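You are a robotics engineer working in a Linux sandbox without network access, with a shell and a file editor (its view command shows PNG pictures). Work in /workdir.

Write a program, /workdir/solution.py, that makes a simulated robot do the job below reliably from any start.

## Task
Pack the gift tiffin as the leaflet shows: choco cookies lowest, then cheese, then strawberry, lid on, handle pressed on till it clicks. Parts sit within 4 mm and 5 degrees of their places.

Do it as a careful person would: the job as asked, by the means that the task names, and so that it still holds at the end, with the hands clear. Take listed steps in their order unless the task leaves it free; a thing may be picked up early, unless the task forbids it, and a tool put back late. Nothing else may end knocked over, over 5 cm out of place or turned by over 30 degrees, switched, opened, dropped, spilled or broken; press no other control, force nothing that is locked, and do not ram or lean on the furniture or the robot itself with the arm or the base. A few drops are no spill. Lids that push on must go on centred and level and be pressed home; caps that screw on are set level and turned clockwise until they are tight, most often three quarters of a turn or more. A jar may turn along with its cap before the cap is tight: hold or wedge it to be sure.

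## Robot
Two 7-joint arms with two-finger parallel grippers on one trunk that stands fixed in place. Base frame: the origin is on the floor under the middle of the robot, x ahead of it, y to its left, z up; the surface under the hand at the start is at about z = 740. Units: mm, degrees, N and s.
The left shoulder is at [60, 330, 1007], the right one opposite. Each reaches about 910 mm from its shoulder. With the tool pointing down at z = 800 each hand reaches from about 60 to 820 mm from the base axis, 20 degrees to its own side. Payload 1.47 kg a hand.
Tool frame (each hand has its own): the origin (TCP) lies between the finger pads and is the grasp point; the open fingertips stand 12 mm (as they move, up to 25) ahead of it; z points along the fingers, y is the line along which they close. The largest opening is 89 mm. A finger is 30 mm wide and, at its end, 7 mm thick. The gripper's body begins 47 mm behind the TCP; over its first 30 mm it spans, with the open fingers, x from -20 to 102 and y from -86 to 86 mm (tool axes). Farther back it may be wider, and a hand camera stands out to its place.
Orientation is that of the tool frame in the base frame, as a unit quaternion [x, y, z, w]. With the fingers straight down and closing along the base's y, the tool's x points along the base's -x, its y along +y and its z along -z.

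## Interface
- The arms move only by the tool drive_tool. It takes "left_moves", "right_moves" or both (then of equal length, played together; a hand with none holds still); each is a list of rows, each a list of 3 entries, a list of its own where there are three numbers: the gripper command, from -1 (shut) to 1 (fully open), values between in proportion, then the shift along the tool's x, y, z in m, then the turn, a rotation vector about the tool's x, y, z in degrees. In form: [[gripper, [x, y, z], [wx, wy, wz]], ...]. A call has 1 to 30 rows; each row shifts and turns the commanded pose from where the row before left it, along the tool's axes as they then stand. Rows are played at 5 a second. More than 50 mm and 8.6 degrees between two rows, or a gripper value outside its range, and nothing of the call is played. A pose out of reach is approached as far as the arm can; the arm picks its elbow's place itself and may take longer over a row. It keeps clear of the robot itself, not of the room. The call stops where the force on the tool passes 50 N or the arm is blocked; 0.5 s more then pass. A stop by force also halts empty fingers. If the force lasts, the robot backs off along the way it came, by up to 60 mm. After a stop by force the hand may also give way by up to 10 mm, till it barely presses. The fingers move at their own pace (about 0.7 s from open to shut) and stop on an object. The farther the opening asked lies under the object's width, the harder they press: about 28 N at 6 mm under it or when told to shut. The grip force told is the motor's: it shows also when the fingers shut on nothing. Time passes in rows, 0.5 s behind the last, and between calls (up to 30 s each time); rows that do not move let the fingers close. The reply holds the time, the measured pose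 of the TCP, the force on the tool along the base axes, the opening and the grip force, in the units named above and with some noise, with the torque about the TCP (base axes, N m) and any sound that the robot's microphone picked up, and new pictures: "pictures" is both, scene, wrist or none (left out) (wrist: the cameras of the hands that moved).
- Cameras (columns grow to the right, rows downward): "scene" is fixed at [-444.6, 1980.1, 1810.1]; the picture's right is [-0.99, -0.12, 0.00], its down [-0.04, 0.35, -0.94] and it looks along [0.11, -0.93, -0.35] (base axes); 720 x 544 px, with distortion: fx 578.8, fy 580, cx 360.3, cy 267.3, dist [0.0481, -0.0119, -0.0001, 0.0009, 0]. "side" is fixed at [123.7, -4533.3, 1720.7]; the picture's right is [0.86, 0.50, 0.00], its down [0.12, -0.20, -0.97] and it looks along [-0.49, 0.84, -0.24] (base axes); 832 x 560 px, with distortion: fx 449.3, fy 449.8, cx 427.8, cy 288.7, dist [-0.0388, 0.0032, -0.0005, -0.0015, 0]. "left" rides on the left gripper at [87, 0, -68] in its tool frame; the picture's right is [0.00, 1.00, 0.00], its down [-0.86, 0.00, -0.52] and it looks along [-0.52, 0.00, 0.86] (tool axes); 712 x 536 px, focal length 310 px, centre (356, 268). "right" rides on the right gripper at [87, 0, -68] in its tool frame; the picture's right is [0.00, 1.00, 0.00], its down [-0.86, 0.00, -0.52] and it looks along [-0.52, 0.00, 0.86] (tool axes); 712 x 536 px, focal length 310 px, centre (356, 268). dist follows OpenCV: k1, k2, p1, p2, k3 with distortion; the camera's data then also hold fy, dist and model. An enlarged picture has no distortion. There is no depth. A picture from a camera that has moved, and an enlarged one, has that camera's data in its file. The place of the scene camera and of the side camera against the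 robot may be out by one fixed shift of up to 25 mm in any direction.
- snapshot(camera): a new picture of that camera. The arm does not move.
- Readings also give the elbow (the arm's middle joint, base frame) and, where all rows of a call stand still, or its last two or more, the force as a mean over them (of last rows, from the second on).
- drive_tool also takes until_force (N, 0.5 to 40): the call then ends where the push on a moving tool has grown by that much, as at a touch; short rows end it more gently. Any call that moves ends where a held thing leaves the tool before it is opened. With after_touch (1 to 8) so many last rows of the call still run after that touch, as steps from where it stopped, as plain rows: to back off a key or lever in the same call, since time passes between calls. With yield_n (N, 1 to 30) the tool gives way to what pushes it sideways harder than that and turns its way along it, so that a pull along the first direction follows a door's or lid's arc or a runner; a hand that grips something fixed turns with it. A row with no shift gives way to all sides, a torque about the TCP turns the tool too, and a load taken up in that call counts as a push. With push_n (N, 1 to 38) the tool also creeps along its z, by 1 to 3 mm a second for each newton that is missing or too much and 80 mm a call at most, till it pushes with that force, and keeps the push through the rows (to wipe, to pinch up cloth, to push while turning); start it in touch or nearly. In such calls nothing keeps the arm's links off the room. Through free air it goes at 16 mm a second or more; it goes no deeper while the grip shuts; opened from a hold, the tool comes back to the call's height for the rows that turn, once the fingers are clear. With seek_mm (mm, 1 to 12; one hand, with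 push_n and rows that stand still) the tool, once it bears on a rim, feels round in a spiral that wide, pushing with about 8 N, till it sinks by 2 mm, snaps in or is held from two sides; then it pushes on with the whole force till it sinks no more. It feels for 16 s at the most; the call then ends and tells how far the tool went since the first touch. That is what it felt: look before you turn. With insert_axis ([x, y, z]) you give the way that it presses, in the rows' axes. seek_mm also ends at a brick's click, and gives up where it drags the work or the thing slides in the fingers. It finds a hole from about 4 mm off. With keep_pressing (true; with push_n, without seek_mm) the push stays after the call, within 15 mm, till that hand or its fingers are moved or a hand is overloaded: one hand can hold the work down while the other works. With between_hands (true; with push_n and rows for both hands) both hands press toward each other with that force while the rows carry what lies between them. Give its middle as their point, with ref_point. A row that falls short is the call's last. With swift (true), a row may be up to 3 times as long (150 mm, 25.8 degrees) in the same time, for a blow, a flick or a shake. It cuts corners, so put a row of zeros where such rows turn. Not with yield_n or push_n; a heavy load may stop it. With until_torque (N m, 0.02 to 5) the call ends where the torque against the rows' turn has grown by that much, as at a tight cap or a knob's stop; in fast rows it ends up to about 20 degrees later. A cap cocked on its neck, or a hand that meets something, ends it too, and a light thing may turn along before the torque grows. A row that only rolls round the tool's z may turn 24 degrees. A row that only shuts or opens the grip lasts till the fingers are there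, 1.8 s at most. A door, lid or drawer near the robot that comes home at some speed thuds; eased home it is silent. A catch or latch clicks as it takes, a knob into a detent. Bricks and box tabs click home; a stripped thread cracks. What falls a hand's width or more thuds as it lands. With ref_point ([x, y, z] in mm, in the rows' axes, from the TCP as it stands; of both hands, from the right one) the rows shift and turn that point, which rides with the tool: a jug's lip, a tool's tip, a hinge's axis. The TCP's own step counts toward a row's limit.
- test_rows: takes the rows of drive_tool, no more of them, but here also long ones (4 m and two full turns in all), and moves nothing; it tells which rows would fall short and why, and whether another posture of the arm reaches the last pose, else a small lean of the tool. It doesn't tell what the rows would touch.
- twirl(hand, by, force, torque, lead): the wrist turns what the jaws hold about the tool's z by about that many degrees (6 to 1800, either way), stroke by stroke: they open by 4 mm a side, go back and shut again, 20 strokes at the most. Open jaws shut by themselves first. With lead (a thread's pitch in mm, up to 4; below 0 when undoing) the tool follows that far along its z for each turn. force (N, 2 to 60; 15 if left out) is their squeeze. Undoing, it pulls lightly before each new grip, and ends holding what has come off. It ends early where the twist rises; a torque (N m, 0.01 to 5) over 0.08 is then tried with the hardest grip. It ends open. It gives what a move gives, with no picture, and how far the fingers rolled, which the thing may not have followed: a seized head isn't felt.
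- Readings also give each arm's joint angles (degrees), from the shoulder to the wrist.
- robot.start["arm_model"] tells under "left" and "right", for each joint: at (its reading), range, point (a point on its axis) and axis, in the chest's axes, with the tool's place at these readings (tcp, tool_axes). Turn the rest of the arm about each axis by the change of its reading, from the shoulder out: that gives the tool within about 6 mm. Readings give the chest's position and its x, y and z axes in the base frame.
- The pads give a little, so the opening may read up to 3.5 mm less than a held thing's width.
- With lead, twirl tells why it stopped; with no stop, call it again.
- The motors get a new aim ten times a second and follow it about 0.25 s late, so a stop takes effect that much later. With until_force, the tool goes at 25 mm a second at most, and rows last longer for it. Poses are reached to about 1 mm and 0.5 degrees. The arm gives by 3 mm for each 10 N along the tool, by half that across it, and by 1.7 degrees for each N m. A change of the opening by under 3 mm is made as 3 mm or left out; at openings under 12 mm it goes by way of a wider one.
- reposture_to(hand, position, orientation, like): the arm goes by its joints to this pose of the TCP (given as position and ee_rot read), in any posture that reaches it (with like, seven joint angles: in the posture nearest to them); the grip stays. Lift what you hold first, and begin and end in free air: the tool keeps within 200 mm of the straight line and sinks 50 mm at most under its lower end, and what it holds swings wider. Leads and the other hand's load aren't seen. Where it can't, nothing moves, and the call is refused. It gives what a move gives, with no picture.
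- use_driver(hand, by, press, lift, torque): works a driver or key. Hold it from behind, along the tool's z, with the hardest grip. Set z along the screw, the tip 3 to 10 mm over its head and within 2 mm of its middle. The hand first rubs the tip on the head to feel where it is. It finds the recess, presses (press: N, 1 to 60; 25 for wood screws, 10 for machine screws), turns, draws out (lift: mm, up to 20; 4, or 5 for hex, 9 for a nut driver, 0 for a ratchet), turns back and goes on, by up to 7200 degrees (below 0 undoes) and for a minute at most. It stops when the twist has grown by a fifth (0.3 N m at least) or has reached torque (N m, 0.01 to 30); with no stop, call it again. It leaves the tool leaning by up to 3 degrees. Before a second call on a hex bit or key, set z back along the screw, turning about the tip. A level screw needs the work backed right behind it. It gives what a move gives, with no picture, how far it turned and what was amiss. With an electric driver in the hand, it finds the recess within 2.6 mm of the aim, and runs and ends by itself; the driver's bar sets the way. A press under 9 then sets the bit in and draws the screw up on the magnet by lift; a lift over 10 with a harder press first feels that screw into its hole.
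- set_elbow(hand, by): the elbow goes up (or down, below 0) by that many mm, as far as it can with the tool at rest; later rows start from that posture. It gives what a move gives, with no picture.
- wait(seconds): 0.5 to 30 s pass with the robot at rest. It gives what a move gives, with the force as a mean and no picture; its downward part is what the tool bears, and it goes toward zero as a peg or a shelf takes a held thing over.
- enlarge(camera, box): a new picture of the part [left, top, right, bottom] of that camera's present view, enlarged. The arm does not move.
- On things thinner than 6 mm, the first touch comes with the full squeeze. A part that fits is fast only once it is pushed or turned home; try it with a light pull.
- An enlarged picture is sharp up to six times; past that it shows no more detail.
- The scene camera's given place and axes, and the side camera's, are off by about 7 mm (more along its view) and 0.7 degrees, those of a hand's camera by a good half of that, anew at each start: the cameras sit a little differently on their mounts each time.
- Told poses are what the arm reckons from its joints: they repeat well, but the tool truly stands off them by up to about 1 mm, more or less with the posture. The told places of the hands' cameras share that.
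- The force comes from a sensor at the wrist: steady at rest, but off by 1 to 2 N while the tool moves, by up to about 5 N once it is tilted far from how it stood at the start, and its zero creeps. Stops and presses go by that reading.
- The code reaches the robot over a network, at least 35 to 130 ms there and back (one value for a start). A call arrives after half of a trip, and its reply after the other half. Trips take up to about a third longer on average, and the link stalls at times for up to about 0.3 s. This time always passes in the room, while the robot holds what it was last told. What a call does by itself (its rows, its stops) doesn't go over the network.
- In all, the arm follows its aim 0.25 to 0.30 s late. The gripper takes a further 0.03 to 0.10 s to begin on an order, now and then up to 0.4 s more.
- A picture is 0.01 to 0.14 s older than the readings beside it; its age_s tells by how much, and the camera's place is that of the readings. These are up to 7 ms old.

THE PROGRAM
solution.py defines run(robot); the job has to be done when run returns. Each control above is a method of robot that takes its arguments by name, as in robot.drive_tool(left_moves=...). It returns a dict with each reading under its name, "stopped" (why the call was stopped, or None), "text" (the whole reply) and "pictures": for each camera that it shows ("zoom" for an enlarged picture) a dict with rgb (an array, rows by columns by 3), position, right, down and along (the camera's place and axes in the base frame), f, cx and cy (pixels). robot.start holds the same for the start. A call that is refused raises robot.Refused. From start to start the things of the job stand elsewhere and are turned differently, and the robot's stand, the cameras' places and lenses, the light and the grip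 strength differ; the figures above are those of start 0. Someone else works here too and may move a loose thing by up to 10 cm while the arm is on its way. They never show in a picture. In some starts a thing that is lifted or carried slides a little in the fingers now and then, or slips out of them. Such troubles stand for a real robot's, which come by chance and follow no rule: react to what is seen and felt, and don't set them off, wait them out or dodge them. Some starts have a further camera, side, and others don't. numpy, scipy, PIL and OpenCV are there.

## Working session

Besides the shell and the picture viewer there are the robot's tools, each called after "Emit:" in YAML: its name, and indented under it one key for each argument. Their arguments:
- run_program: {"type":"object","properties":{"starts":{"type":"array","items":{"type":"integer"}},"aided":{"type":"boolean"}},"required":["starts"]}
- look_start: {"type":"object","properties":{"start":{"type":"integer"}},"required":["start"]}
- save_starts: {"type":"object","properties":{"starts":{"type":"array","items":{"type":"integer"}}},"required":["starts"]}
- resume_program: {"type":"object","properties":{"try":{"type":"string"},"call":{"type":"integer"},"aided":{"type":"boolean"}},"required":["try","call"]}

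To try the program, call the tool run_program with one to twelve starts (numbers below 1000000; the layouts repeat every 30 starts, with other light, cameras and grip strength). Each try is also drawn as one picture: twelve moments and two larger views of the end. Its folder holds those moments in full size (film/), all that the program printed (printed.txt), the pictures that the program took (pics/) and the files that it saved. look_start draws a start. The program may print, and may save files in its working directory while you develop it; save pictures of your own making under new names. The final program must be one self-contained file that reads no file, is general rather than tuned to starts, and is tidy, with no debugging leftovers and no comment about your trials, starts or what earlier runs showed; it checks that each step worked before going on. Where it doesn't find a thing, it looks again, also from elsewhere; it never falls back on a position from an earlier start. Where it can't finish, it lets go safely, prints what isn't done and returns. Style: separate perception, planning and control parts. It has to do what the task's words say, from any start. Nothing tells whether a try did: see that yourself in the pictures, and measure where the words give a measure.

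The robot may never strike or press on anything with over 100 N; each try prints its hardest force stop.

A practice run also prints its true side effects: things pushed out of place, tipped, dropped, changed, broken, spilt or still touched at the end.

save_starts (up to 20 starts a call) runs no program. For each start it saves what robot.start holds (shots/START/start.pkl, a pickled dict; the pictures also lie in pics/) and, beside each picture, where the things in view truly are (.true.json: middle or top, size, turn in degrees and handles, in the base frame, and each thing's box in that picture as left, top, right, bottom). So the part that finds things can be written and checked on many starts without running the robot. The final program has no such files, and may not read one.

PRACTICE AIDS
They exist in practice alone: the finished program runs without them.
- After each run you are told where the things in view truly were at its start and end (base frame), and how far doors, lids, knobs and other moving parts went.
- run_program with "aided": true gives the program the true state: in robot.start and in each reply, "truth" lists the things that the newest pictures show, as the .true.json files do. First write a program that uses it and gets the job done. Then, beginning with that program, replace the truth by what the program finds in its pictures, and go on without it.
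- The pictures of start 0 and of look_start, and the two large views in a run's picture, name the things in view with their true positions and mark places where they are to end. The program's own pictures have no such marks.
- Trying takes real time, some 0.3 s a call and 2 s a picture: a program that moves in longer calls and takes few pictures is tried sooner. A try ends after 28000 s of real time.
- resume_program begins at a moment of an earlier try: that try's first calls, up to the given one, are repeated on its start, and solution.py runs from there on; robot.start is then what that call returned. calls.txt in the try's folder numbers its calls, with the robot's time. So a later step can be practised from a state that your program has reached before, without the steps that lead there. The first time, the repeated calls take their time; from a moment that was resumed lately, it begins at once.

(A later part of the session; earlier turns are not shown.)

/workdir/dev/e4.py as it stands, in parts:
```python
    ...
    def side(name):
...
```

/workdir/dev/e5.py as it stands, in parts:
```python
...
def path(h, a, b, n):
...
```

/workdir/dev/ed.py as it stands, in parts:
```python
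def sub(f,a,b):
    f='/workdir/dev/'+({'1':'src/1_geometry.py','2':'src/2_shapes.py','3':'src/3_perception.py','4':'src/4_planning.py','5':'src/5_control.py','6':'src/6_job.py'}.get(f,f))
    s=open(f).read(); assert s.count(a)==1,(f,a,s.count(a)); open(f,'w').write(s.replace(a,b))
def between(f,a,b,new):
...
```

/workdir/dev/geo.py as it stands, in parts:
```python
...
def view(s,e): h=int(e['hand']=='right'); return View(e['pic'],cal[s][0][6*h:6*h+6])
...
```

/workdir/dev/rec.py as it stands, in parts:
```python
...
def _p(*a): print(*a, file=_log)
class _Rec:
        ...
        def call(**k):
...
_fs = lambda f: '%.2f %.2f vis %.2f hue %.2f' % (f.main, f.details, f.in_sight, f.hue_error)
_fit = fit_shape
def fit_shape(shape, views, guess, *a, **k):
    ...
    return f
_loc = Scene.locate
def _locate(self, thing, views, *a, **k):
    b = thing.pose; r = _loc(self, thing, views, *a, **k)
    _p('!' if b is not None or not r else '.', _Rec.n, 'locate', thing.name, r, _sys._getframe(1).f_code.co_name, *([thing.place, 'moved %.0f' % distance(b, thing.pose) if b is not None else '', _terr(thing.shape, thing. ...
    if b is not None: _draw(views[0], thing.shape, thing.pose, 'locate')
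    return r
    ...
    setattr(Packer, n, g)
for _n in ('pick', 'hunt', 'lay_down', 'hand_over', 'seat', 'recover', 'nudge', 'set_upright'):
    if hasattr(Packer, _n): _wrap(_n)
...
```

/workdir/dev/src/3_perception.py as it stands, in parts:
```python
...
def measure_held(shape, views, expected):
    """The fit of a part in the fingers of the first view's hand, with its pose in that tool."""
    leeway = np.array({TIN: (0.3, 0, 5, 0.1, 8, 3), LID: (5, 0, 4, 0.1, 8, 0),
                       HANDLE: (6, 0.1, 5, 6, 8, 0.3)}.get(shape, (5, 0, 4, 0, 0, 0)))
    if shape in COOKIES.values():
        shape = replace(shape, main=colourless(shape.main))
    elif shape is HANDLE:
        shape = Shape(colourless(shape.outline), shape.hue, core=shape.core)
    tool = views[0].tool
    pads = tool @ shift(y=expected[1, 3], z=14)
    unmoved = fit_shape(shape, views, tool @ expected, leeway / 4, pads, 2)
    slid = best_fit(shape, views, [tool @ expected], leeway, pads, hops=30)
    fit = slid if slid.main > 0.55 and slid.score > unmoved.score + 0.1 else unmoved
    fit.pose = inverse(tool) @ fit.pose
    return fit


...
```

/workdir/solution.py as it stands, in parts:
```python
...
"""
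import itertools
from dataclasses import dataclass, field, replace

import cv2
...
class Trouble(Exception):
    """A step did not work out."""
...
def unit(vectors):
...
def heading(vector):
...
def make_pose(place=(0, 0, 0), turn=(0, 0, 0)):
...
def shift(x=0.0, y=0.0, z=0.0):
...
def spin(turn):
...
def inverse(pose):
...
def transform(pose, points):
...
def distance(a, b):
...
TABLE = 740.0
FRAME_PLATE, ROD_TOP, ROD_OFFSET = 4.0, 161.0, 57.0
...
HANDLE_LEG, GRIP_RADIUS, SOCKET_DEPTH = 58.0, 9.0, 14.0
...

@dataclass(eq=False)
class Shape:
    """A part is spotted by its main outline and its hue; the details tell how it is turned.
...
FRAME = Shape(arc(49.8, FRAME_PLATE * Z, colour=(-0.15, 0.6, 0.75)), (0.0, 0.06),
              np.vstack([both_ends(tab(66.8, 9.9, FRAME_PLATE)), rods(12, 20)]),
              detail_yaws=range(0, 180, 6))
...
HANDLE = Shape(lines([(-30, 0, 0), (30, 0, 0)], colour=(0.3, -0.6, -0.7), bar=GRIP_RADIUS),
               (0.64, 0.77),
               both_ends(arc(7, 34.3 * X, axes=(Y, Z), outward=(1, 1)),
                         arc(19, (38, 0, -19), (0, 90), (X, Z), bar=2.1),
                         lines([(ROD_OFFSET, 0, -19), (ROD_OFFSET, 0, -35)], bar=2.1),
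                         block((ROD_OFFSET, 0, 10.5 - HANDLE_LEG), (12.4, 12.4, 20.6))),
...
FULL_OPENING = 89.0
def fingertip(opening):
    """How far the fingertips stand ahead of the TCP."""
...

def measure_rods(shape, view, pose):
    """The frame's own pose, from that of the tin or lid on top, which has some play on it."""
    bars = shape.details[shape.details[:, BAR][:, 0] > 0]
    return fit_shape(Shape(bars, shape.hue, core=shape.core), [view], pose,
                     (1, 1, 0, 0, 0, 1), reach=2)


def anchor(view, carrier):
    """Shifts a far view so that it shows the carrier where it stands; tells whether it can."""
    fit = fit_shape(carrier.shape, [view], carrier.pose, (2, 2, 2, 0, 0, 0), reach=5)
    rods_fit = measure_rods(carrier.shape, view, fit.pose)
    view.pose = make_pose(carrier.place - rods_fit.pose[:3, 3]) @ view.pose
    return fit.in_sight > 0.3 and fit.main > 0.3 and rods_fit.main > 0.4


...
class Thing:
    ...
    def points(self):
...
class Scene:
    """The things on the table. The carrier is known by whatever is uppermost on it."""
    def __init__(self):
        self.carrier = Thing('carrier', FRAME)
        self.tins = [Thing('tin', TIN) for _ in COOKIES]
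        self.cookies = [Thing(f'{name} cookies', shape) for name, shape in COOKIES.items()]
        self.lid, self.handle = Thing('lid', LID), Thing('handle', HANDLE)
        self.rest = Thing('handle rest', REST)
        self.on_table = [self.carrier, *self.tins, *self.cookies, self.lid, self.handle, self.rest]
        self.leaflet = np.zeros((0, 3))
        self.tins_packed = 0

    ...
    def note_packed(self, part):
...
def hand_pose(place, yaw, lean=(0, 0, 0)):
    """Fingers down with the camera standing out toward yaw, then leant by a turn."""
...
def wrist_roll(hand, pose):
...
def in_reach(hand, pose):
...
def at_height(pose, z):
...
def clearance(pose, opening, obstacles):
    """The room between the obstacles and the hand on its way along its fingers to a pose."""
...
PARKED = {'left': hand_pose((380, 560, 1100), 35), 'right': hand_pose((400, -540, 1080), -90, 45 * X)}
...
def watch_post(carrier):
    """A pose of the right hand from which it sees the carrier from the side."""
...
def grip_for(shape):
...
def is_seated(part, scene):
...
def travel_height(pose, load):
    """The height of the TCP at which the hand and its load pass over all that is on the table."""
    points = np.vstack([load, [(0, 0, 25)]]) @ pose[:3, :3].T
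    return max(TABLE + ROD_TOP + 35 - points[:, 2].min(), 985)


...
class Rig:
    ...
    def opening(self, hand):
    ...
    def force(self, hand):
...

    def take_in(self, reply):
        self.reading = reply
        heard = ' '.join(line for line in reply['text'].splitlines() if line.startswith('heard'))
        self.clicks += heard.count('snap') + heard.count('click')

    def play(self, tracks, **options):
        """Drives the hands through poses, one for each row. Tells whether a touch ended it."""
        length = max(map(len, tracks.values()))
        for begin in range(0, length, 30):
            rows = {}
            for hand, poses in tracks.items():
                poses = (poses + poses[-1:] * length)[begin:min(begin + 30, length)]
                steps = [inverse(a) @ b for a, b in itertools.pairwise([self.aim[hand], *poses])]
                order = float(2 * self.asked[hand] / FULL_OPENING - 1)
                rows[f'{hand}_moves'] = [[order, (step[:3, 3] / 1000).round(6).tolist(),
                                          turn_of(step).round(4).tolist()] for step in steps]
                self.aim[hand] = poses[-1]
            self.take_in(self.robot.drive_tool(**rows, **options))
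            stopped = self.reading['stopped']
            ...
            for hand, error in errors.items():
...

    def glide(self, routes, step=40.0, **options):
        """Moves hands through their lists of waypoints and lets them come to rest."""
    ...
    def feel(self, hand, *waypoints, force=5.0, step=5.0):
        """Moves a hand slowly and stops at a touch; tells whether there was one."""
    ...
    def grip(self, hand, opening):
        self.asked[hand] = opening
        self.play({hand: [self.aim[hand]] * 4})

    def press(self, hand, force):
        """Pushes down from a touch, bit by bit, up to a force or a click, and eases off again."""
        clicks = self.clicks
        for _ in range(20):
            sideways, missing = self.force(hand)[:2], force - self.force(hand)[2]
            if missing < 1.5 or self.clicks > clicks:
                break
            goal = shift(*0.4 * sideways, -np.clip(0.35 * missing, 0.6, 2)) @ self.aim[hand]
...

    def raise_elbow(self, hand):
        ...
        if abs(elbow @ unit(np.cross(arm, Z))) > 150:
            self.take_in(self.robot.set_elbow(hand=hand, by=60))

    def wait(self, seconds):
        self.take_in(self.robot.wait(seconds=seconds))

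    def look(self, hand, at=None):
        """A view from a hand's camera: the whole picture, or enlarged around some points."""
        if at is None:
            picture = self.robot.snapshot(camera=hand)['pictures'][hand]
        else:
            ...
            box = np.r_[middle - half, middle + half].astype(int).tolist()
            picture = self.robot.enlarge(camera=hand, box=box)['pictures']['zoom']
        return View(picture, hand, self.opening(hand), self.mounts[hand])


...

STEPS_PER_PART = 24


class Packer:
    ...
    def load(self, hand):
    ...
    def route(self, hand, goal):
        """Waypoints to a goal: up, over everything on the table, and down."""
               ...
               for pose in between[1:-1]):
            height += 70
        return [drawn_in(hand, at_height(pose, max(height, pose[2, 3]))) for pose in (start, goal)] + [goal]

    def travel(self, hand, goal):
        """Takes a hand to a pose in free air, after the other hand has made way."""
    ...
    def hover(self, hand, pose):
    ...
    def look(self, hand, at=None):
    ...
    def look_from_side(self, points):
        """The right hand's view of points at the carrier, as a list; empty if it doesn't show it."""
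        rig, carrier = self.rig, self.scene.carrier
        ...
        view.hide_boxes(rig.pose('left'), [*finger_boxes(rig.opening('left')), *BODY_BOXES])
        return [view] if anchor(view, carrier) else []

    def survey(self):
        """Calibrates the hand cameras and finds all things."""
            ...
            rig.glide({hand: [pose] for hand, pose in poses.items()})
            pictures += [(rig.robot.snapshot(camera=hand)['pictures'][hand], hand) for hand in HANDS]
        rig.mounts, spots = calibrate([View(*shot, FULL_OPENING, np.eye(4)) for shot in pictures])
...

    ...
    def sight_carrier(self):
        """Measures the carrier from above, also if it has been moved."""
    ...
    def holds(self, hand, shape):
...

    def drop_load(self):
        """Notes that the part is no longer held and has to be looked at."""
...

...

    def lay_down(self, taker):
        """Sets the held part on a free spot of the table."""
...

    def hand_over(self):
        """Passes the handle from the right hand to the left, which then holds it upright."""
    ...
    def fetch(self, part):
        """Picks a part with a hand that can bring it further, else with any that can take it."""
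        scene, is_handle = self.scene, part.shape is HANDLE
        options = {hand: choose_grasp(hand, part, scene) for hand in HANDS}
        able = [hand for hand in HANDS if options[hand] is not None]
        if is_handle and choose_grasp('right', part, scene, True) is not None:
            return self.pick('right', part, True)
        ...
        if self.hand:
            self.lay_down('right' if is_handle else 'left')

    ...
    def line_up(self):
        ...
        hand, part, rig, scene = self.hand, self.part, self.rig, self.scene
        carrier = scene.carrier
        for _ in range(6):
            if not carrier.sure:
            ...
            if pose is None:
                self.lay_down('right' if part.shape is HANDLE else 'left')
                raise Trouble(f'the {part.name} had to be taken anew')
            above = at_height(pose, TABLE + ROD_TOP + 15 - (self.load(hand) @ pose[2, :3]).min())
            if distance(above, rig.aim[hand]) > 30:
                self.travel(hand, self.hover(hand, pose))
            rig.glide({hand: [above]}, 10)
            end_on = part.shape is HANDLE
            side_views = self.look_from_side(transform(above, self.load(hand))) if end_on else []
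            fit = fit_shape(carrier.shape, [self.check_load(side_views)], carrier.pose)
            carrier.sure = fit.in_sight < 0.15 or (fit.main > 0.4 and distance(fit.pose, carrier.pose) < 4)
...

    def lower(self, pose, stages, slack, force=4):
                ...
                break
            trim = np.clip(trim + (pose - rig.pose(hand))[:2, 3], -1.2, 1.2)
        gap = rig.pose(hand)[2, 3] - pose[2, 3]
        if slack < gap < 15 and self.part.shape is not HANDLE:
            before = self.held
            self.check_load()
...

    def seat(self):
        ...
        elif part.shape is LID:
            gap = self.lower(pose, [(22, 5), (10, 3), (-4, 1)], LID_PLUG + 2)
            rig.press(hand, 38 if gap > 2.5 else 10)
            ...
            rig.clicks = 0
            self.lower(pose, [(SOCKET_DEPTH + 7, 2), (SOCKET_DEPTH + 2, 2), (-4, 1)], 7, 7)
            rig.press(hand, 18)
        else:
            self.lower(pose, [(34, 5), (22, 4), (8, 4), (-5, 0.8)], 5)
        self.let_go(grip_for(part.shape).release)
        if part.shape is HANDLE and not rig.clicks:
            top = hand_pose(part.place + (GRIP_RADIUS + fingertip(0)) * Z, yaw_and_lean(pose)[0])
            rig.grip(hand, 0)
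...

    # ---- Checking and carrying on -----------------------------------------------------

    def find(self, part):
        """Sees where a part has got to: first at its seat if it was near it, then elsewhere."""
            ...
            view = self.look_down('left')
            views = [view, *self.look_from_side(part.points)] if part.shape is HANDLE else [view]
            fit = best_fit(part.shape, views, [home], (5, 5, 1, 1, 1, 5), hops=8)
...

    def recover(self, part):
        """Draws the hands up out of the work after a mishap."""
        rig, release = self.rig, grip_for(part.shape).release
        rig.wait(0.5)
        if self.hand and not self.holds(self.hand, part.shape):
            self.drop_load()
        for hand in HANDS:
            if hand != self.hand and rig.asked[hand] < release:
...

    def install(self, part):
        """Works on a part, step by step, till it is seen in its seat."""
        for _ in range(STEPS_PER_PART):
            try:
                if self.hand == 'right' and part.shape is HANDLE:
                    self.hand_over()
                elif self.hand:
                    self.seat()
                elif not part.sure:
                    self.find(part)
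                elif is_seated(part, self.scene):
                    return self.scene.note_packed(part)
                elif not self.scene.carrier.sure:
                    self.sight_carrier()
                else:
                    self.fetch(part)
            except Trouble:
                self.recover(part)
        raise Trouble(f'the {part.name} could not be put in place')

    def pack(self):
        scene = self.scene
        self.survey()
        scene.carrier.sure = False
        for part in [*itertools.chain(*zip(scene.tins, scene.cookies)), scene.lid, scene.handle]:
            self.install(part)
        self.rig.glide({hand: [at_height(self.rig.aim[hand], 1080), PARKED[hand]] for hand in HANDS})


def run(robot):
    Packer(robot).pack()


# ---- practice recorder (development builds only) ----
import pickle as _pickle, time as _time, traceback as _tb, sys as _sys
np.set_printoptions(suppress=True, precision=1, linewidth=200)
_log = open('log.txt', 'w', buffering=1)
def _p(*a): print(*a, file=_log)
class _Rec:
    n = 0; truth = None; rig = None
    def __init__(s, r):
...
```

```bash
cd /workdir/dev; cp -r src src_v2; cat > /tmp/e.py <<'E'
import sys; sys.path.insert(0,'/workdir/dev')
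from ed import *
sub('3','''    elif shape is HANDLE:
        shape = Shape(colourless''','''    elif len(views) > 1:
        shape = Shape(colourless''')
sub('3','''def measure_rods(''','''def came_along(shape, view, held, left_at):
    """Whether a part shows in the fingers rather than where they were to leave it."""
    along, behind = (fit_shape(shape, [view], pose, (1, 1, 1, 0, 0, 0), reach=2)
                     for pose in (view.tool @ held, left_at))
    return along.score > max(behind.score, 1.0)


def measure_rods(''')
sub('4','''@dataclass
class Grip''','''def broadside(pose, scene):
    """The left hand's pose over the carrier, turned till the watch post sees the handle's side."""
    about = make_pose(scene.carrier.place)
    sight = unit((about - watch_post(scene.carrier))[:2, 3])
    for turn in sorted(range(-90, 91, 5), key=abs):
        turned = about @ spin(turn * Z) @ inverse(about) @ pose
        if (abs(turned[:2, 0] @ sight) < 0.82 and in_reach('left', at_height(turned, 930))
                and clearance(turned, FULL_OPENING, scene.leaflet) > 10):
            return turned
    return pose


@dataclass
class Grip''')
sub('4','''    points = np.vstack([load, [(0, 0, 25)]]) @ pose[:3, :3].T
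    return max(TABLE + ROD_TOP + 35 - points[:, 2].min(), 985)
''','''    if not len(load):
        return TABLE + ROD_TOP + 84
    return TABLE + ROD_TOP + 22 - (np.vstack([load, 25 * Z]) @ pose[2, :3]).min()
''')
sub('5','''    def take_in(self, reply):
        self.reading = reply
        heard = ' '.join(line for line in reply['text'].splitlines() if line.startswith('heard'))
        self.clicks += heard.count('snap') + heard.count('click')
''','''    def call(self, control, **arguments):
        try:
            return getattr(self.robot, control)(**arguments)
        except self.robot.Refused as refusal:
            raise Trouble(f'the robot refused a call: {refusal}') from refusal

    def act(self, control, **arguments):
        self.reading = self.call(control, **arguments)
        for line in self.reading['text'].splitlines():
            if line.startswith('heard'):
                self.clicks += line.count('snap') + line.count('click')
''')
sub('5',"self.take_in(self.robot.drive_tool(**rows, **options))","self.act('drive_tool', **rows, **options)")
sub('5',"self.take_in(self.robot.set_elbow(hand=hand, by=60))","self.act('set_elbow', hand=hand, by=60)")
sub('5','''    def wait(self, seconds):
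        self.take_in(self.robot.wait(seconds=seconds))
''','''    def picture(self, hand):
        return self.call('snapshot', camera=hand)['pictures'][hand]
''')
sub('5',"picture = self.robot.snapshot(camera=hand)['pictures'][hand]","picture = self.picture(hand)")
sub('5',"self.robot.enlarge(camera=hand, box=box)","self.call('enlarge', camera=hand, box=box)")
sub('5','''        self.asked[hand] = opening
        self.play({hand: [self.aim[hand]] * 4})
''','''        before, self.asked[hand] = self.opening(hand), opening
        for _ in range(3):
            self.play({hand: [self.aim[hand]] * 4})
            if abs(self.opening(hand) - before) > 1:
                break
''')
sub('5','''        clicks = self.clicks
        for _ in range(20):
            sideways, missing = self.force(hand)[:2], force - self.force(hand)[2]
            if missing < 1.5 or self.clicks > clicks:
''','''        clicks, touch = self.clicks, self.pose(hand)
        for _ in range(20):
            sideways, missing = self.force(hand)[:2], force - self.force(hand)[2]
            if missing < 1.5 or self.clicks > clicks or distance(self.pose(hand), touch) > 9:
''')
sub('6',"rig.robot.snapshot(camera=hand)['pictures'][hand]","rig.picture(hand)")
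sub('6',"            height += 70\n","            height += self.scene.leaflet[:, 2].max() - TABLE - ROD_TOP\n")
sub('6','''"""The right hand's view of points at the carrier, as a list; empty if it doesn't show it."""''','''"""The right hand's view of points at the carrier."""''')
sub('6',"        return [view] if anchor(view, carrier) else []\n","        anchor(view, carrier)\n        return view\n")
between('6','    def drop_load(self):','    def lay_down(','''    def note_released(self, tool):
        self.part.pose, self.part.sure = tool @ self.held, False
        self.scene.on_table.append(self.part)
        self.hand = None

    def let_go(self, opening):
        """Opens the fingers and draws them off the part. In a tin they have barely room for it."""
        hand, rig, shape = self.hand, self.rig, self.part.shape
        width, down = rig.opening(hand), rig.aim[hand]
        for more in (0, 0.7, -0.3, 1.4, 2.1):
            rig.grip(hand, opening + more)
            if rig.opening(hand) > width + 1:
                caught = rig.feel(hand, down @ shift(z=-20), force=6)
                if not caught and opening < width + 5:
                    caught = came_along(shape, rig.look(hand), self.held, down @ self.held)
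                if not caught:
                    self.note_released(down)
                    rig.feel(hand, down @ shift(z=-40), force=6)
                    return
                rig.feel(hand, down, step=2)
            rig.grip(hand, grip_for(shape).hold)
        raise Trouble(f'the fingers did not get free of the {self.part.name}')

''')
sub('6','''            rig.glide({hand: [above]}, 10)
            end_on = part.shape is HANDLE
            side_views = self.look_from_side(transform(above, self.load(hand))) if end_on else []
''','''            rig.glide({hand: [above]}, 10)
            side_views = [self.look_from_side(transform(above, self.load(hand)))] if is_handle else []
''')
sub('6','''            if distance(above, rig.aim[hand]) > 30:
                self.travel(hand, self.hover(hand, pose))
''','''            if is_handle:
                above = broadside(above, scene)
            if distance(above, rig.aim[hand]) > 30:
                self.travel(hand, self.hover(hand, above))
''')
sub('6','''        carrier = scene.carrier
        for _ in range(6):''','''        carrier, is_handle = scene.carrier, part.shape is HANDLE
        for _ in range(6):''')
sub('6',"self.lay_down('right' if part.shape is HANDLE else 'left')","self.lay_down('right' if is_handle else 'left')")
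sub('6','''            trim = np.clip(trim + (pose - rig.pose(hand))[:2, 3], -1.2, 1.2)
''','''            trim = np.clip(trim + (pose - rig.pose(hand))[:2, 3], -1.2, 1.2)
        else:
            raise Trouble(f'the {self.part.name} met no seat')
''')
sub('6','''(SOCKET_DEPTH + 2, 2), (-4, 1)], 7, 7)
            rig.press(hand, 18)
''','''(SOCKET_DEPTH + 2, 2), (-6, 1)], 7, 7)
            rig.press(hand, 18)
            if not rig.clicks and distance(rig.pose(hand), pose) > 7:
                raise Trouble('the handle missed the rods')
''')
sub('6',"(10, 3), (-4, 1)]","(10, 3), (-6, 1)]")
sub('6',"(8, 4), (-5, 0.8)]","(8, 4), (-7, 0.8)]")
sub('6',"[view, *self.look_from_side(part.points)]","[view, self.look_from_side(part.points)]")
sub('6','''        rig.wait(0.5)
        if self.hand and not self.holds(self.hand, part.shape):
            self.drop_load()
''','''        rig.act('wait', seconds=0.5)
        if self.hand and not self.holds(self.hand, part.shape):
            self.note_released(rig.pose(self.hand))
''')
between('6','    def install(self, part):',None,'''    def install(self, part):
        """Works on a part, step by step, till it is seen in its seat."""
        mishaps, upset = [], False
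        for _ in range(STEPS_PER_PART):
            try:
                if upset:
                    self.recover(part)
                    upset = False
                if self.hand == 'right' and part.shape is HANDLE:
                    self.hand_over()
                elif self.hand:
                    self.seat()
                elif not part.sure:
                    self.find(part)
                elif not is_seated(part, self.scene):
                    self.fetch(part)
                elif part.shape is HANDLE and not self.rig.clicks:
                    self.press_handle()
                else:
                    self.scene.note_packed(part)
                    return
            except Trouble as trouble:
                upset = True
                mishaps.append(str(trouble))
                if mishaps.count(str(trouble)) > REPEATS:
                    raise
        raise Trouble(f'the {part.name} could not be put in place')

    def stand_clear(self):
        """Sets down what is still held and takes both hands out of the way."""
        if self.part:
            with suppress(Trouble):
                self.recover(self.part)
        for _ in range(REPEATS):
            with suppress(Trouble):
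                if self.hand:
                    self.lay_down(self.hand)
        for hand in ('right', 'left'):
            with suppress(Trouble):
                self.rig.glide({hand: self.route(hand, PARKED[hand])})

    def pack(self):
        scene = self.scene
        to_do = [*itertools.chain(*zip(scene.tins, scene.cookies)), scene.lid, scene.handle]
        try:
            self.survey()
            while to_do:
                self.install(to_do[0])
                to_do.pop(0)
            print('The tiffin is packed and its handle has clicked.')
        except Trouble as trouble:
            print(f'Not packed: {", ".join(part.name for part in to_do)}. Stopped as {trouble}.')
        self.stand_clear()


def run(robot):
    Packer(robot).pack()
''')
sub('6','STEPS_PER_PART = 24\n','STEPS_PER_PART = 24\nREPEATS = 3\n')
sub('6','''        scene, is_handle = self.scene, part.shape is HANDLE
        options''','''        scene, is_handle = self.scene, part.shape is HANDLE
        if not scene.carrier.sure:
            self.sight_carrier()
        options''')
between('6','''        if part.shape is HANDLE and not rig.clicks:
            top =''','    # ---- Checking and carrying on','''
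    def press_handle(self):
        """Pushes the handle home with shut fingers, harder than a grip on it could."""
        rig, handle = self.rig, self.scene.handle
        tops = [hand_pose(handle.place + (GRIP_RADIUS + fingertip(0)) * Z,
                          heading(handle.pose[:, 0]) + turn) for turn in (0, 180)]
        top = min(tops, key=lambda pose: abs(wrist_roll('left', pose)))
        rig.asked['left'], handle.sure = 0, False
        self.travel('left', shift(z=25) @ top)
        if not rig.feel('left', shift(z=-6) @ top, step=1.5):
            raise Trouble('the fingers missed the top of the handle')
        rig.press('left', 43)
        rig.glide({'left': [shift(z=30) @ top]}, 5)
        if not rig.clicks:
            raise Trouble('the handle did not click')

''')
sub('1','import itertools\n','import itertools\nfrom contextlib import suppress\n')
sub('3',"self.carrier = Thing('carrier', FRAME)","self.carrier = Thing('carrier', FRAME, sure=False)")
sub('rec.py',"'nudge', 'set_upright')","'nudge', 'set_upright', 'press_handle')")
sub('rec.py',"_loc = Scene.locate\n","""_ca = came_along
def came_along(shape, view, held, left_at):
    r = _ca(shape, view, held, left_at)
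    _p('!' if r else '+', _Rec.n, 'came_along', r, *[_fs(_fit(shape, [view], pose, (1, 1, 1, 0, 0, 0), reach=2)) for pose in (view.tool @ held, left_at)]); return r
_loc = Scene.locate
""")
sub('rec.py',"_p('!' if b is not None or not r else '.', _Rec.n, 'locate'","_p('!' if (b is not None or not r) and (r or _sys._getframe(1).f_code.co_name not in ('hunt', 'refresh')) else '.', _Rec.n, 'locate'")
E
python3 /tmp/e.py; cat build.sh; ./build.sh rec.py; python3 -m pyflakes ../solution.py 2>&1 | head; df -h /workdir | tail -1; du -sh ../runs
```

```text
#!/bin/bash
cd /workdir/dev; cat src/[0-9]_*.py "$@" > /workdir/solution.py; python -c "import sys; sys.path.insert(0,'/workdir'); import solution"; wc -l /workdir/solution.py
1563 /workdir/solution.py
python3.13: No module named pyflakes
/dev/vda        252G  5.9G   76G   8% /
4.1G	../runs
```

Emit:
run_program:
  starts: [37,38,45,46,47,48,49,50,51,52,53,54]
  aided: true

```text
start 37: the program ran to its end; ended at 529 s after 244 calls; force stops 0; side effects: none; picture: runs/015_start37/film.png
truly, at the start (base frame, mm): tiffin carrier frame middle [448.0, 10.0, 820.0], turned 91.0 degrees; enamel tin middle [352.0, 271.0, 762.0], turned 130.0 degrees; choco cookie stack middle [317.0, -85.0, 754.0], turned -118.0 degrees; enamel tin middle [539.0, 170.0, 762.0], turned -159.0 degrees; cheese cookie stack middle [403.0, -246.0, 754.0], turned -131.0 degrees; enamel tin middle [413.0, 500.0, 762.0], turned -118.0 degrees; strawberry cookie stack middle [564.0, 33.0, 754.0], turned -24.0 degrees; enamel lid middle [298.0, 96.0, 756.0], turned -134.0 degrees; carrying handle middle [537.0, -319.0, 760.0], turned -83.0 degrees; handle rest middle [532.0, -229.0, 752.0], turned -123.0 degrees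; tiffin leaflet middle [766.0, 113.0, 873.0], turned -96.0 degrees
truly, at the end (base frame, mm): tiffin carrier frame middle [448.0, 10.0, 820.0], turned 90.0 degrees; enamel tin middle [448.0, 10.0, 809.0], turned 90.0 degrees; choco cookie stack middle [448.0, 10.0, 766.0], turned -121.0 degrees; enamel tin middle [448.0, 10.0, 851.0], turned 90.0 degrees; cheese cookie stack middle [448.0, 11.0, 808.0], turned -126.0 degrees; enamel tin middle [448.0, 9.0, 767.0], turned 90.0 degrees; strawberry cookie stack middle [449.0, 11.0, 850.0], turned -106.0 degrees; enamel lid middle [448.0, 10.0, 884.0], turned -122.0 degrees; carrying handle middle [448.0, 10.0, 921.0], turned 90.0 degrees
The tiffin is packed and its handle has clicked.
cpu 31

start 38: the program ran to its end; ended at 580 s after 255 calls; force stops 0; side effects: none; picture: runs/015_start38/film.png
truly, at the start (base frame, mm): tiffin carrier frame middle [556.0, 269.0, 820.0], turned 82.0 degrees; enamel tin middle [290.0, 298.0, 762.0], turned -122.0 degrees; choco cookie stack middle [322.0, -58.0, 754.0], turned -161.0 degrees; enamel tin middle [517.0, 472.0, 762.0], turned 1.0 degrees; cheese cookie stack middle [446.0, -170.0, 754.0], turned -172.0 degrees; enamel tin middle [341.0, 573.0, 762.0], turned 97.0 degrees; strawberry cookie stack middle [245.0, 123.0, 754.0], turned 124.0 degrees; enamel lid middle [440.0, 37.0, 756.0], turned -76.0 degrees; carrying handle middle [611.0, -125.0, 756.0], turned -74.0 degrees; handle rest middle [624.0, -62.0, 752.0], turned -55.0 degrees; tiffin leaflet middle [754.0, 384.0, 873.0], turned -83.0 degrees
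truly, at the end (base frame, mm): tiffin carrier frame middle [555.0, 270.0, 820.0], turned 83.0 degrees; enamel tin middle [555.0, 270.0, 851.0], turned 83.0 degrees; choco cookie stack middle [554.0, 270.0, 766.0], turned -44.0 degrees; enamel tin middle [555.0, 271.0, 767.0], turned 83.0 degrees; cheese cookie stack middle [555.0, 271.0, 808.0], turned -75.0 degrees; enamel tin middle [555.0, 271.0, 809.0], turned 83.0 degrees; strawberry cookie stack middle [555.0, 270.0, 850.0], turned -124.0 degrees; enamel lid middle [555.0, 271.0, 884.0], turned -43.0 degrees; carrying handle middle [555.0, 270.0, 921.0], turned 83.0 degrees
The tiffin is packed and its handle has clicked.
cpu 35

start 45: the program ran to its end; ended at 473 s after 217 calls; force stops 0; side effects: none; picture: runs/015_start45/film.png
truly, at the start (base frame, mm): tiffin carrier frame middle [427.0, -16.0, 820.0], turned -91.0 degrees; enamel tin middle [424.0, 266.0, 762.0], turned -76.0 degrees; choco cookie stack middle [559.0, -268.0, 754.0], turned 155.0 degrees; enamel tin middle [583.0, 274.0, 762.0], turned -101.0 degrees; cheese cookie stack middle [466.0, -221.0, 754.0], turned 12.0 degrees; enamel tin middle [564.0, 511.0, 762.0], turned 104.0 degrees; strawberry cookie stack middle [446.0, -344.0, 754.0], turned 91.0 degrees; enamel lid middle [642.0, 51.0, 756.0], turned 90.0 degrees; carrying handle middle [709.0, -192.0, 754.0], turned -82.0 degrees
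truly, at the end (base frame, mm): tiffin carrier frame middle [426.0, -16.0, 820.0], turned -92.0 degrees; enamel tin middle [426.0, -16.0, 809.0], turned -92.0 degrees; choco cookie stack middle [425.0, -15.0, 766.0], turned -154.0 degrees; enamel tin middle [425.0, -17.0, 767.0], turned 88.0 degrees; cheese cookie stack middle [425.0, -15.0, 808.0], turned 5.0 degrees; enamel tin middle [425.0, -16.0, 851.0], turned -92.0 degrees; strawberry cookie stack middle [425.0, -15.0, 850.0], turned 161.0 degrees; enamel lid middle [426.0, -17.0, 884.0], turned 71.0 degrees; carrying handle middle [709.0, -192.0, 754.0], turned -82.0 degrees
Not packed: handle. Stopped as no hand can get at the handle.
cpu 41

start 46: the program ran to its end; ended at 519 s after 242 calls; force stops 0; side effects: none; picture: runs/015_start46/film.png
truly, at the start (base frame, mm): tiffin carrier frame middle [553.0, 238.0, 820.0], turned 43.0 degrees; enamel tin middle [373.0, 364.0, 762.0], turned 46.0 degrees; choco cookie stack middle [366.0, 192.0, 754.0], turned 75.0 degrees; enamel tin middle [572.0, 474.0, 762.0], turned -44.0 degrees; cheese cookie stack middle [464.0, -115.0, 754.0], turned -32.0 degrees; enamel tin middle [395.0, 648.0, 762.0], turned 158.0 degrees; strawberry cookie stack middle [449.0, 107.0, 754.0], turned -100.0 degrees; enamel lid middle [617.0, 60.0, 756.0], turned -8.0 degrees; carrying handle middle [588.0, -214.0, 754.0], turned -32.0 degrees; handle rest middle [581.0, -136.0, 752.0], turned -102.0 degrees
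truly, at the end (base frame, mm): tiffin carrier frame middle [553.0, 238.0, 820.0], turned 43.0 degrees; enamel tin middle [554.0, 237.0, 767.0], turned 43.0 degrees; choco cookie stack middle [554.0, 237.0, 766.0], turned 110.0 degrees; enamel tin middle [554.0, 237.0, 809.0], turned 43.0 degrees; cheese cookie stack middle [553.0, 236.0, 808.0], turned 25.0 degrees; enamel tin middle [554.0, 237.0, 851.0], turned -137.0 degrees; strawberry cookie stack middle [554.0, 236.0, 850.0], turned -76.0 degrees; enamel lid middle [554.0, 236.0, 884.0], turned 23.0 degrees; carrying handle middle [553.0, 238.0, 921.0], turned -137.0 degrees
The tiffin is packed and its handle has clicked.
cpu 33

start 47: the program ran to its end; ended at 544 s after 255 calls; force stops 0; side effects: none; picture: runs/015_start47/film.png
truly, at the start (base frame, mm): tiffin carrier frame middle [511.0, 59.0, 820.0], turned 81.0 degrees; enamel tin middle [390.0, 296.0, 762.0], turned 56.0 degrees; choco cookie stack middle [627.0, -190.0, 754.0], turned 17.0 degrees; enamel tin middle [573.0, 256.0, 762.0], turned -65.0 degrees; cheese cookie stack middle [383.0, -55.0, 754.0], turned -51.0 degrees; enamel tin middle [445.0, 508.0, 762.0], turned -169.0 degrees; strawberry cookie stack middle [621.0, 21.0, 754.0], turned -94.0 degrees; enamel lid middle [496.0, -81.0, 756.0], turned 90.0 degrees; carrying handle middle [387.0, -326.0, 753.0], turned 45.0 degrees; handle rest middle [435.0, -238.0, 752.0], turned -70.0 degrees; tiffin leaflet middle [829.0, 137.0, 873.0], turned -95.0 degrees
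truly, at the end (base frame, mm): tiffin carrier frame middle [512.0, 58.0, 820.0], turned 79.0 degrees; enamel tin middle [511.0, 57.0, 851.0], turned -101.0 degrees; choco cookie stack middle [514.0, 58.0, 766.0], turned 62.0 degrees; enamel tin middle [513.0, 58.0, 767.0], turned -101.0 degrees; cheese cookie stack middle [511.0, 58.0, 808.0], turned -75.0 degrees; enamel tin middle [511.0, 57.0, 809.0], turned 79.0 degrees; strawberry cookie stack middle [511.0, 59.0, 850.0], turned -155.0 degrees; enamel lid middle [512.0, 57.0, 884.0], turned 132.0 degrees; carrying handle middle [512.0, 58.0, 921.0], turned 79.0 degrees; handle rest middle [435.0, -238.0, 752.0], turned -70.0 degrees
The tiffin is packed and its handle has clicked.
cpu 30

start 48: the program ran to its end; ended at 589 s after 286 calls; force stops 0; side effects: none; picture: runs/015_start48/film.png
truly, at the start (base frame, mm): tiffin carrier frame middle [505.0, 239.0, 820.0], turned 33.0 degrees; enamel tin middle [320.0, 481.0, 762.0], turned 86.0 degrees; choco cookie stack middle [397.0, -49.0, 754.0], turned -162.0 degrees; enamel tin middle [503.0, 424.0, 762.0], turned 167.0 degrees; cheese cookie stack middle [328.0, -161.0, 754.0], turned 30.0 degrees; enamel tin middle [557.0, 677.0, 762.0], turned -10.0 degrees; strawberry cookie stack middle [342.0, 301.0, 754.0], turned -170.0 degrees; enamel lid middle [332.0, 127.0, 756.0], turned -176.0 degrees; carrying handle middle [557.0, -55.0, 754.0], turned -135.0 degrees; handle rest middle [511.0, -143.0, 752.0], turned -107.0 degrees; tiffin leaflet middle [789.0, 318.0, 873.0], turned -84.0 degrees
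truly, at the end (base frame, mm): tiffin carrier frame middle [505.0, 239.0, 820.0], turned 32.0 degrees; enamel tin middle [506.0, 238.0, 809.0], turned 32.0 degrees; choco cookie stack middle [505.0, 238.0, 766.0], turned -107.0 degrees; enamel tin middle [506.0, 238.0, 767.0], turned -148.0 degrees; cheese cookie stack middle [504.0, 238.0, 808.0], turned 85.0 degrees; enamel tin middle [506.0, 238.0, 851.0], turned 31.0 degrees; enamel lid middle [505.0, 237.0, 884.0], turned -147.0 degrees; carrying handle middle [505.0, 239.0, 921.0], turned -148.0 degrees
The tiffin is packed and its handle has clicked.
cpu 46

start 49: the program ran to its end; ended at 511 s after 239 calls; force stops 0; side effects: none; picture: runs/015_start49/film.png
truly, at the start (base frame, mm): tiffin carrier frame middle [279.0, 249.0, 820.0], turned 32.0 degrees; enamel tin middle [278.0, 548.0, 762.0], turned -69.0 degrees; choco cookie stack middle [419.0, -162.0, 754.0], turned -10.0 degrees; enamel tin middle [465.0, 513.0, 762.0], turned 6.0 degrees; cheese cookie stack middle [256.0, 42.0, 754.0], turned -138.0 degrees; enamel tin middle [285.0, 762.0, 762.0], turned 86.0 degrees; strawberry cookie stack middle [442.0, 184.0, 754.0], turned 53.0 degrees; enamel lid middle [486.0, 333.0, 756.0], turned -145.0 degrees; carrying handle middle [477.0, 13.0, 756.0], turned -87.0 degrees; handle rest middle [526.0, -62.0, 752.0], turned -63.0 degrees; tiffin leaflet middle [727.0, 280.0, 873.0], turned -83.0 degrees
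truly, at the end (base frame, mm): tiffin carrier frame middle [280.0, 248.0, 820.0], turned 32.0 degrees; enamel tin middle [281.0, 248.0, 767.0], turned -148.0 degrees; choco cookie stack middle [281.0, 248.0, 766.0], turned 41.0 degrees; enamel tin middle [281.0, 248.0, 809.0], turned 32.0 degrees; cheese cookie stack middle [280.0, 248.0, 808.0], turned -84.0 degrees; enamel tin middle [281.0, 248.0, 851.0], turned 32.0 degrees; strawberry cookie stack middle [280.0, 247.0, 850.0], turned 88.0 degrees; enamel lid middle [281.0, 247.0, 884.0], turned -156.0 degrees; carrying handle middle [280.0, 248.0, 921.0], turned -148.0 degrees; pineapple roll pack middle [380.0, -840.0, 749.0], turned -5.0 degrees
The tiffin is packed and its handle has clicked.
cpu 35

start 50: the program ran to its end; ended at 472 s after 228 calls; force stops 0; side effects: none; picture: runs/015_start50/film.png
truly, at the start (base frame, mm): tiffin carrier frame middle [500.0, 270.0, 820.0], turned -90.0 degrees; enamel tin middle [387.0, 497.0, 762.0], turned -168.0 degrees; choco cookie stack middle [347.0, -207.0, 754.0], turned -176.0 degrees; enamel tin middle [584.0, 442.0, 762.0], turned -16.0 degrees; cheese cookie stack middle [446.0, -141.0, 754.0], turned -143.0 degrees; enamel tin middle [426.0, 684.0, 762.0], turned 5.0 degrees; strawberry cookie stack middle [630.0, 291.0, 754.0], turned -164.0 degrees; enamel lid middle [368.0, 131.0, 756.0], turned -52.0 degrees; carrying handle middle [453.0, -4.0, 748.0], turned 161.0 degrees; handle rest middle [570.0, -100.0, 752.0], turned -90.0 degrees
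truly, at the end (base frame, mm): tiffin carrier frame middle [500.0, 270.0, 820.0], turned -91.0 degrees; enamel tin middle [499.0, 269.0, 809.0], turned 89.0 degrees; choco cookie stack middle [499.0, 271.0, 766.0], turned 180.0 degrees; enamel tin middle [500.0, 269.0, 767.0], turned -91.0 degrees; cheese cookie stack middle [499.0, 270.0, 808.0], turned -149.0 degrees; enamel tin middle [499.0, 269.0, 851.0], turned -91.0 degrees; strawberry cookie stack middle [499.0, 270.0, 850.0], turned 119.0 degrees; enamel lid middle [500.0, 270.0, 884.0], turned -24.0 degrees; carrying handle middle [500.0, 270.0, 921.0], turned 89.0 degrees
The tiffin is packed and its handle has clicked.
cpu 28

start 51: the program ran to its end; ended at 600 s after 296 calls; force stops 0; side effects: none; picture: runs/015_start51/film.png
truly, at the start (base frame, mm): tiffin carrier frame middle [611.0, 94.0, 820.0], turned 1.0 degrees; enamel tin middle [498.0, 260.0, 762.0], turned -40.0 degrees; choco cookie stack middle [639.0, -64.0, 754.0], turned 170.0 degrees; enamel tin middle [469.0, 429.0, 762.0], turned 169.0 degrees; cheese cookie stack middle [521.0, -68.0, 754.0], turned -172.0 degrees; enamel tin middle [447.0, 619.0, 762.0], turned 97.0 degrees; strawberry cookie stack middle [393.0, -129.0, 754.0], turned 74.0 degrees; enamel lid middle [420.0, -335.0, 756.0], turned -179.0 degrees; carrying handle middle [321.0, 5.0, 748.0], turned -108.0 degrees; handle rest middle [570.0, -200.0, 752.0], turned -90.0 degrees
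truly, at the end (base frame, mm): tiffin carrier frame middle [608.0, 96.0, 820.0], turned 0.0 degrees; enamel tin middle [608.0, 95.0, 767.0], turned 0.0 degrees; choco cookie stack middle [608.0, 95.0, 766.0], turned -137.0 degrees; enamel tin middle [608.0, 96.0, 809.0], turned -180.0 degrees; cheese cookie stack middle [607.0, 96.0, 808.0], turned -164.0 degrees; enamel tin middle [607.0, 96.0, 851.0], turned 0.0 degrees; strawberry cookie stack middle [606.0, 96.0, 850.0], turned 103.0 degrees; enamel lid middle [608.0, 96.0, 884.0], turned -119.0 degrees; carrying handle middle [608.0, 96.0, 921.0], turned -180.0 degrees
The tiffin is packed and its handle has clicked.
cpu 34

start 52: the program ran to its end; ended at 487 s after 228 calls; force stops 0; side effects: none; picture: runs/015_start52/film.png
truly, at the start (base frame, mm): tiffin carrier frame middle [530.0, 66.0, 820.0], turned -133.0 degrees; enamel tin middle [413.0, 349.0, 762.0], turned -137.0 degrees; choco cookie stack middle [344.0, -133.0, 754.0], turned -59.0 degrees; enamel tin middle [332.0, 144.0, 762.0], turned 35.0 degrees; cheese cookie stack middle [383.0, -261.0, 754.0], turned -177.0 degrees; enamel tin middle [607.0, 290.0, 762.0], turned 106.0 degrees; strawberry cookie stack middle [374.0, -344.0, 754.0], turned -174.0 degrees; enamel lid middle [528.0, -93.0, 756.0], turned 18.0 degrees; carrying handle middle [611.0, -237.0, 759.0], turned 12.0 degrees; tiffin leaflet middle [838.0, 20.0, 873.0], turned -98.0 degrees; handle rest middle [637.0, -277.0, 752.0], turned -94.0 degrees
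truly, at the end (base frame, mm): tiffin carrier frame middle [528.0, 65.0, 820.0], turned -132.0 degrees; enamel tin middle [529.0, 65.0, 767.0], turned -132.0 degrees; choco cookie stack middle [528.0, 64.0, 766.0], turned 22.0 degrees; enamel tin middle [528.0, 65.0, 851.0], turned 48.0 degrees; cheese cookie stack middle [527.0, 63.0, 808.0], turned -105.0 degrees; enamel tin middle [529.0, 64.0, 809.0], turned -132.0 degrees; strawberry cookie stack middle [527.0, 66.0, 850.0], turned -129.0 degrees; enamel lid middle [528.0, 65.0, 884.0], turned 22.0 degrees; carrying handle middle [528.0, 65.0, 921.0], turned -132.0 degrees
The tiffin is packed and its handle has clicked.
cpu 28

start 53: the program ran to its end; ended at 470 s after 231 calls; force stops 0; side effects: none; picture: runs/015_start53/film.png
truly, at the start (base frame, mm): tiffin carrier frame middle [442.0, 240.0, 820.0], turned -10.0 degrees; enamel tin middle [469.0, 433.0, 762.0], turned 65.0 degrees; choco cookie stack middle [578.0, 88.0, 754.0], turned 177.0 degrees; enamel tin middle [637.0, 553.0, 762.0], turned -91.0 degrees; cheese cookie stack middle [340.0, 1.0, 754.0], turned 1.0 degrees; enamel tin middle [451.0, 630.0, 762.0], turned 141.0 degrees; strawberry cookie stack middle [625.0, 371.0, 754.0], turned -152.0 degrees; enamel lid middle [617.0, 235.0, 756.0], turned 114.0 degrees; carrying handle middle [462.0, -2.0, 748.0], turned -174.0 degrees; handle rest middle [570.0, -50.0, 752.0], turned -90.0 degrees
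truly, at the end (base frame, mm): tiffin carrier frame middle [442.0, 237.0, 820.0], turned -12.0 degrees; enamel tin middle [441.0, 237.0, 809.0], turned -12.0 degrees; choco cookie stack middle [440.0, 236.0, 766.0], turned -153.0 degrees; enamel tin middle [442.0, 236.0, 767.0], turned 168.0 degrees; cheese cookie stack middle [441.0, 237.0, 808.0], turned -7.0 degrees; enamel tin middle [441.0, 236.0, 851.0], turned 168.0 degrees; strawberry cookie stack middle [441.0, 236.0, 850.0], turned 146.0 degrees; enamel lid middle [442.0, 235.0, 884.0], turned 140.0 degrees; carrying handle middle [442.0, 237.0, 921.0], turned 168.0 degrees
The tiffin is packed and its handle has clicked.
cpu 26

start 54: the program ran to its end; ended at 583 s after 273 calls; force stops 0; side effects: none; picture: runs/015_start54/film.png
truly, at the start (base frame, mm): tiffin carrier frame middle [499.0, 57.0, 820.0], turned 164.0 degrees; enamel tin middle [480.0, 313.0, 762.0], turned 160.0 degrees; choco cookie stack middle [441.0, -334.0, 754.0], turned 18.0 degrees; enamel tin middle [415.0, 537.0, 762.0], turned -106.0 degrees; cheese cookie stack middle [367.0, 23.0, 754.0], turned -109.0 degrees; enamel tin middle [613.0, 623.0, 762.0], turned -131.0 degrees; strawberry cookie stack middle [512.0, -177.0, 754.0], turned -159.0 degrees; enamel lid middle [664.0, 106.0, 756.0], turned -88.0 degrees; carrying handle middle [700.0, -108.0, 754.0], turned 172.0 degrees; handle rest middle [633.0, -208.0, 752.0], turned -107.0 degrees; tiffin leaflet middle [854.0, 162.0, 873.0], turned -91.0 degrees
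truly, at the end (base frame, mm): tiffin carrier frame middle [500.0, 56.0, 820.0], turned 163.0 degrees; enamel tin middle [500.0, 57.0, 767.0], turned 163.0 degrees; choco cookie stack middle [499.0, 56.0, 766.0], turned 27.0 degrees; enamel tin middle [501.0, 55.0, 851.0], turned 163.0 degrees; cheese cookie stack middle [500.0, 56.0, 808.0], turned -43.0 degrees; enamel tin middle [501.0, 56.0, 809.0], turned 163.0 degrees; strawberry cookie stack middle [500.0, 56.0, 850.0], turned -137.0 degrees; enamel lid middle [501.0, 55.0, 884.0], turned -102.0 degrees; carrying handle middle [500.0, 56.0, 921.0], turned 162.0 degrees
The tiffin is packed and its handle has clicked.
cpu 34
```

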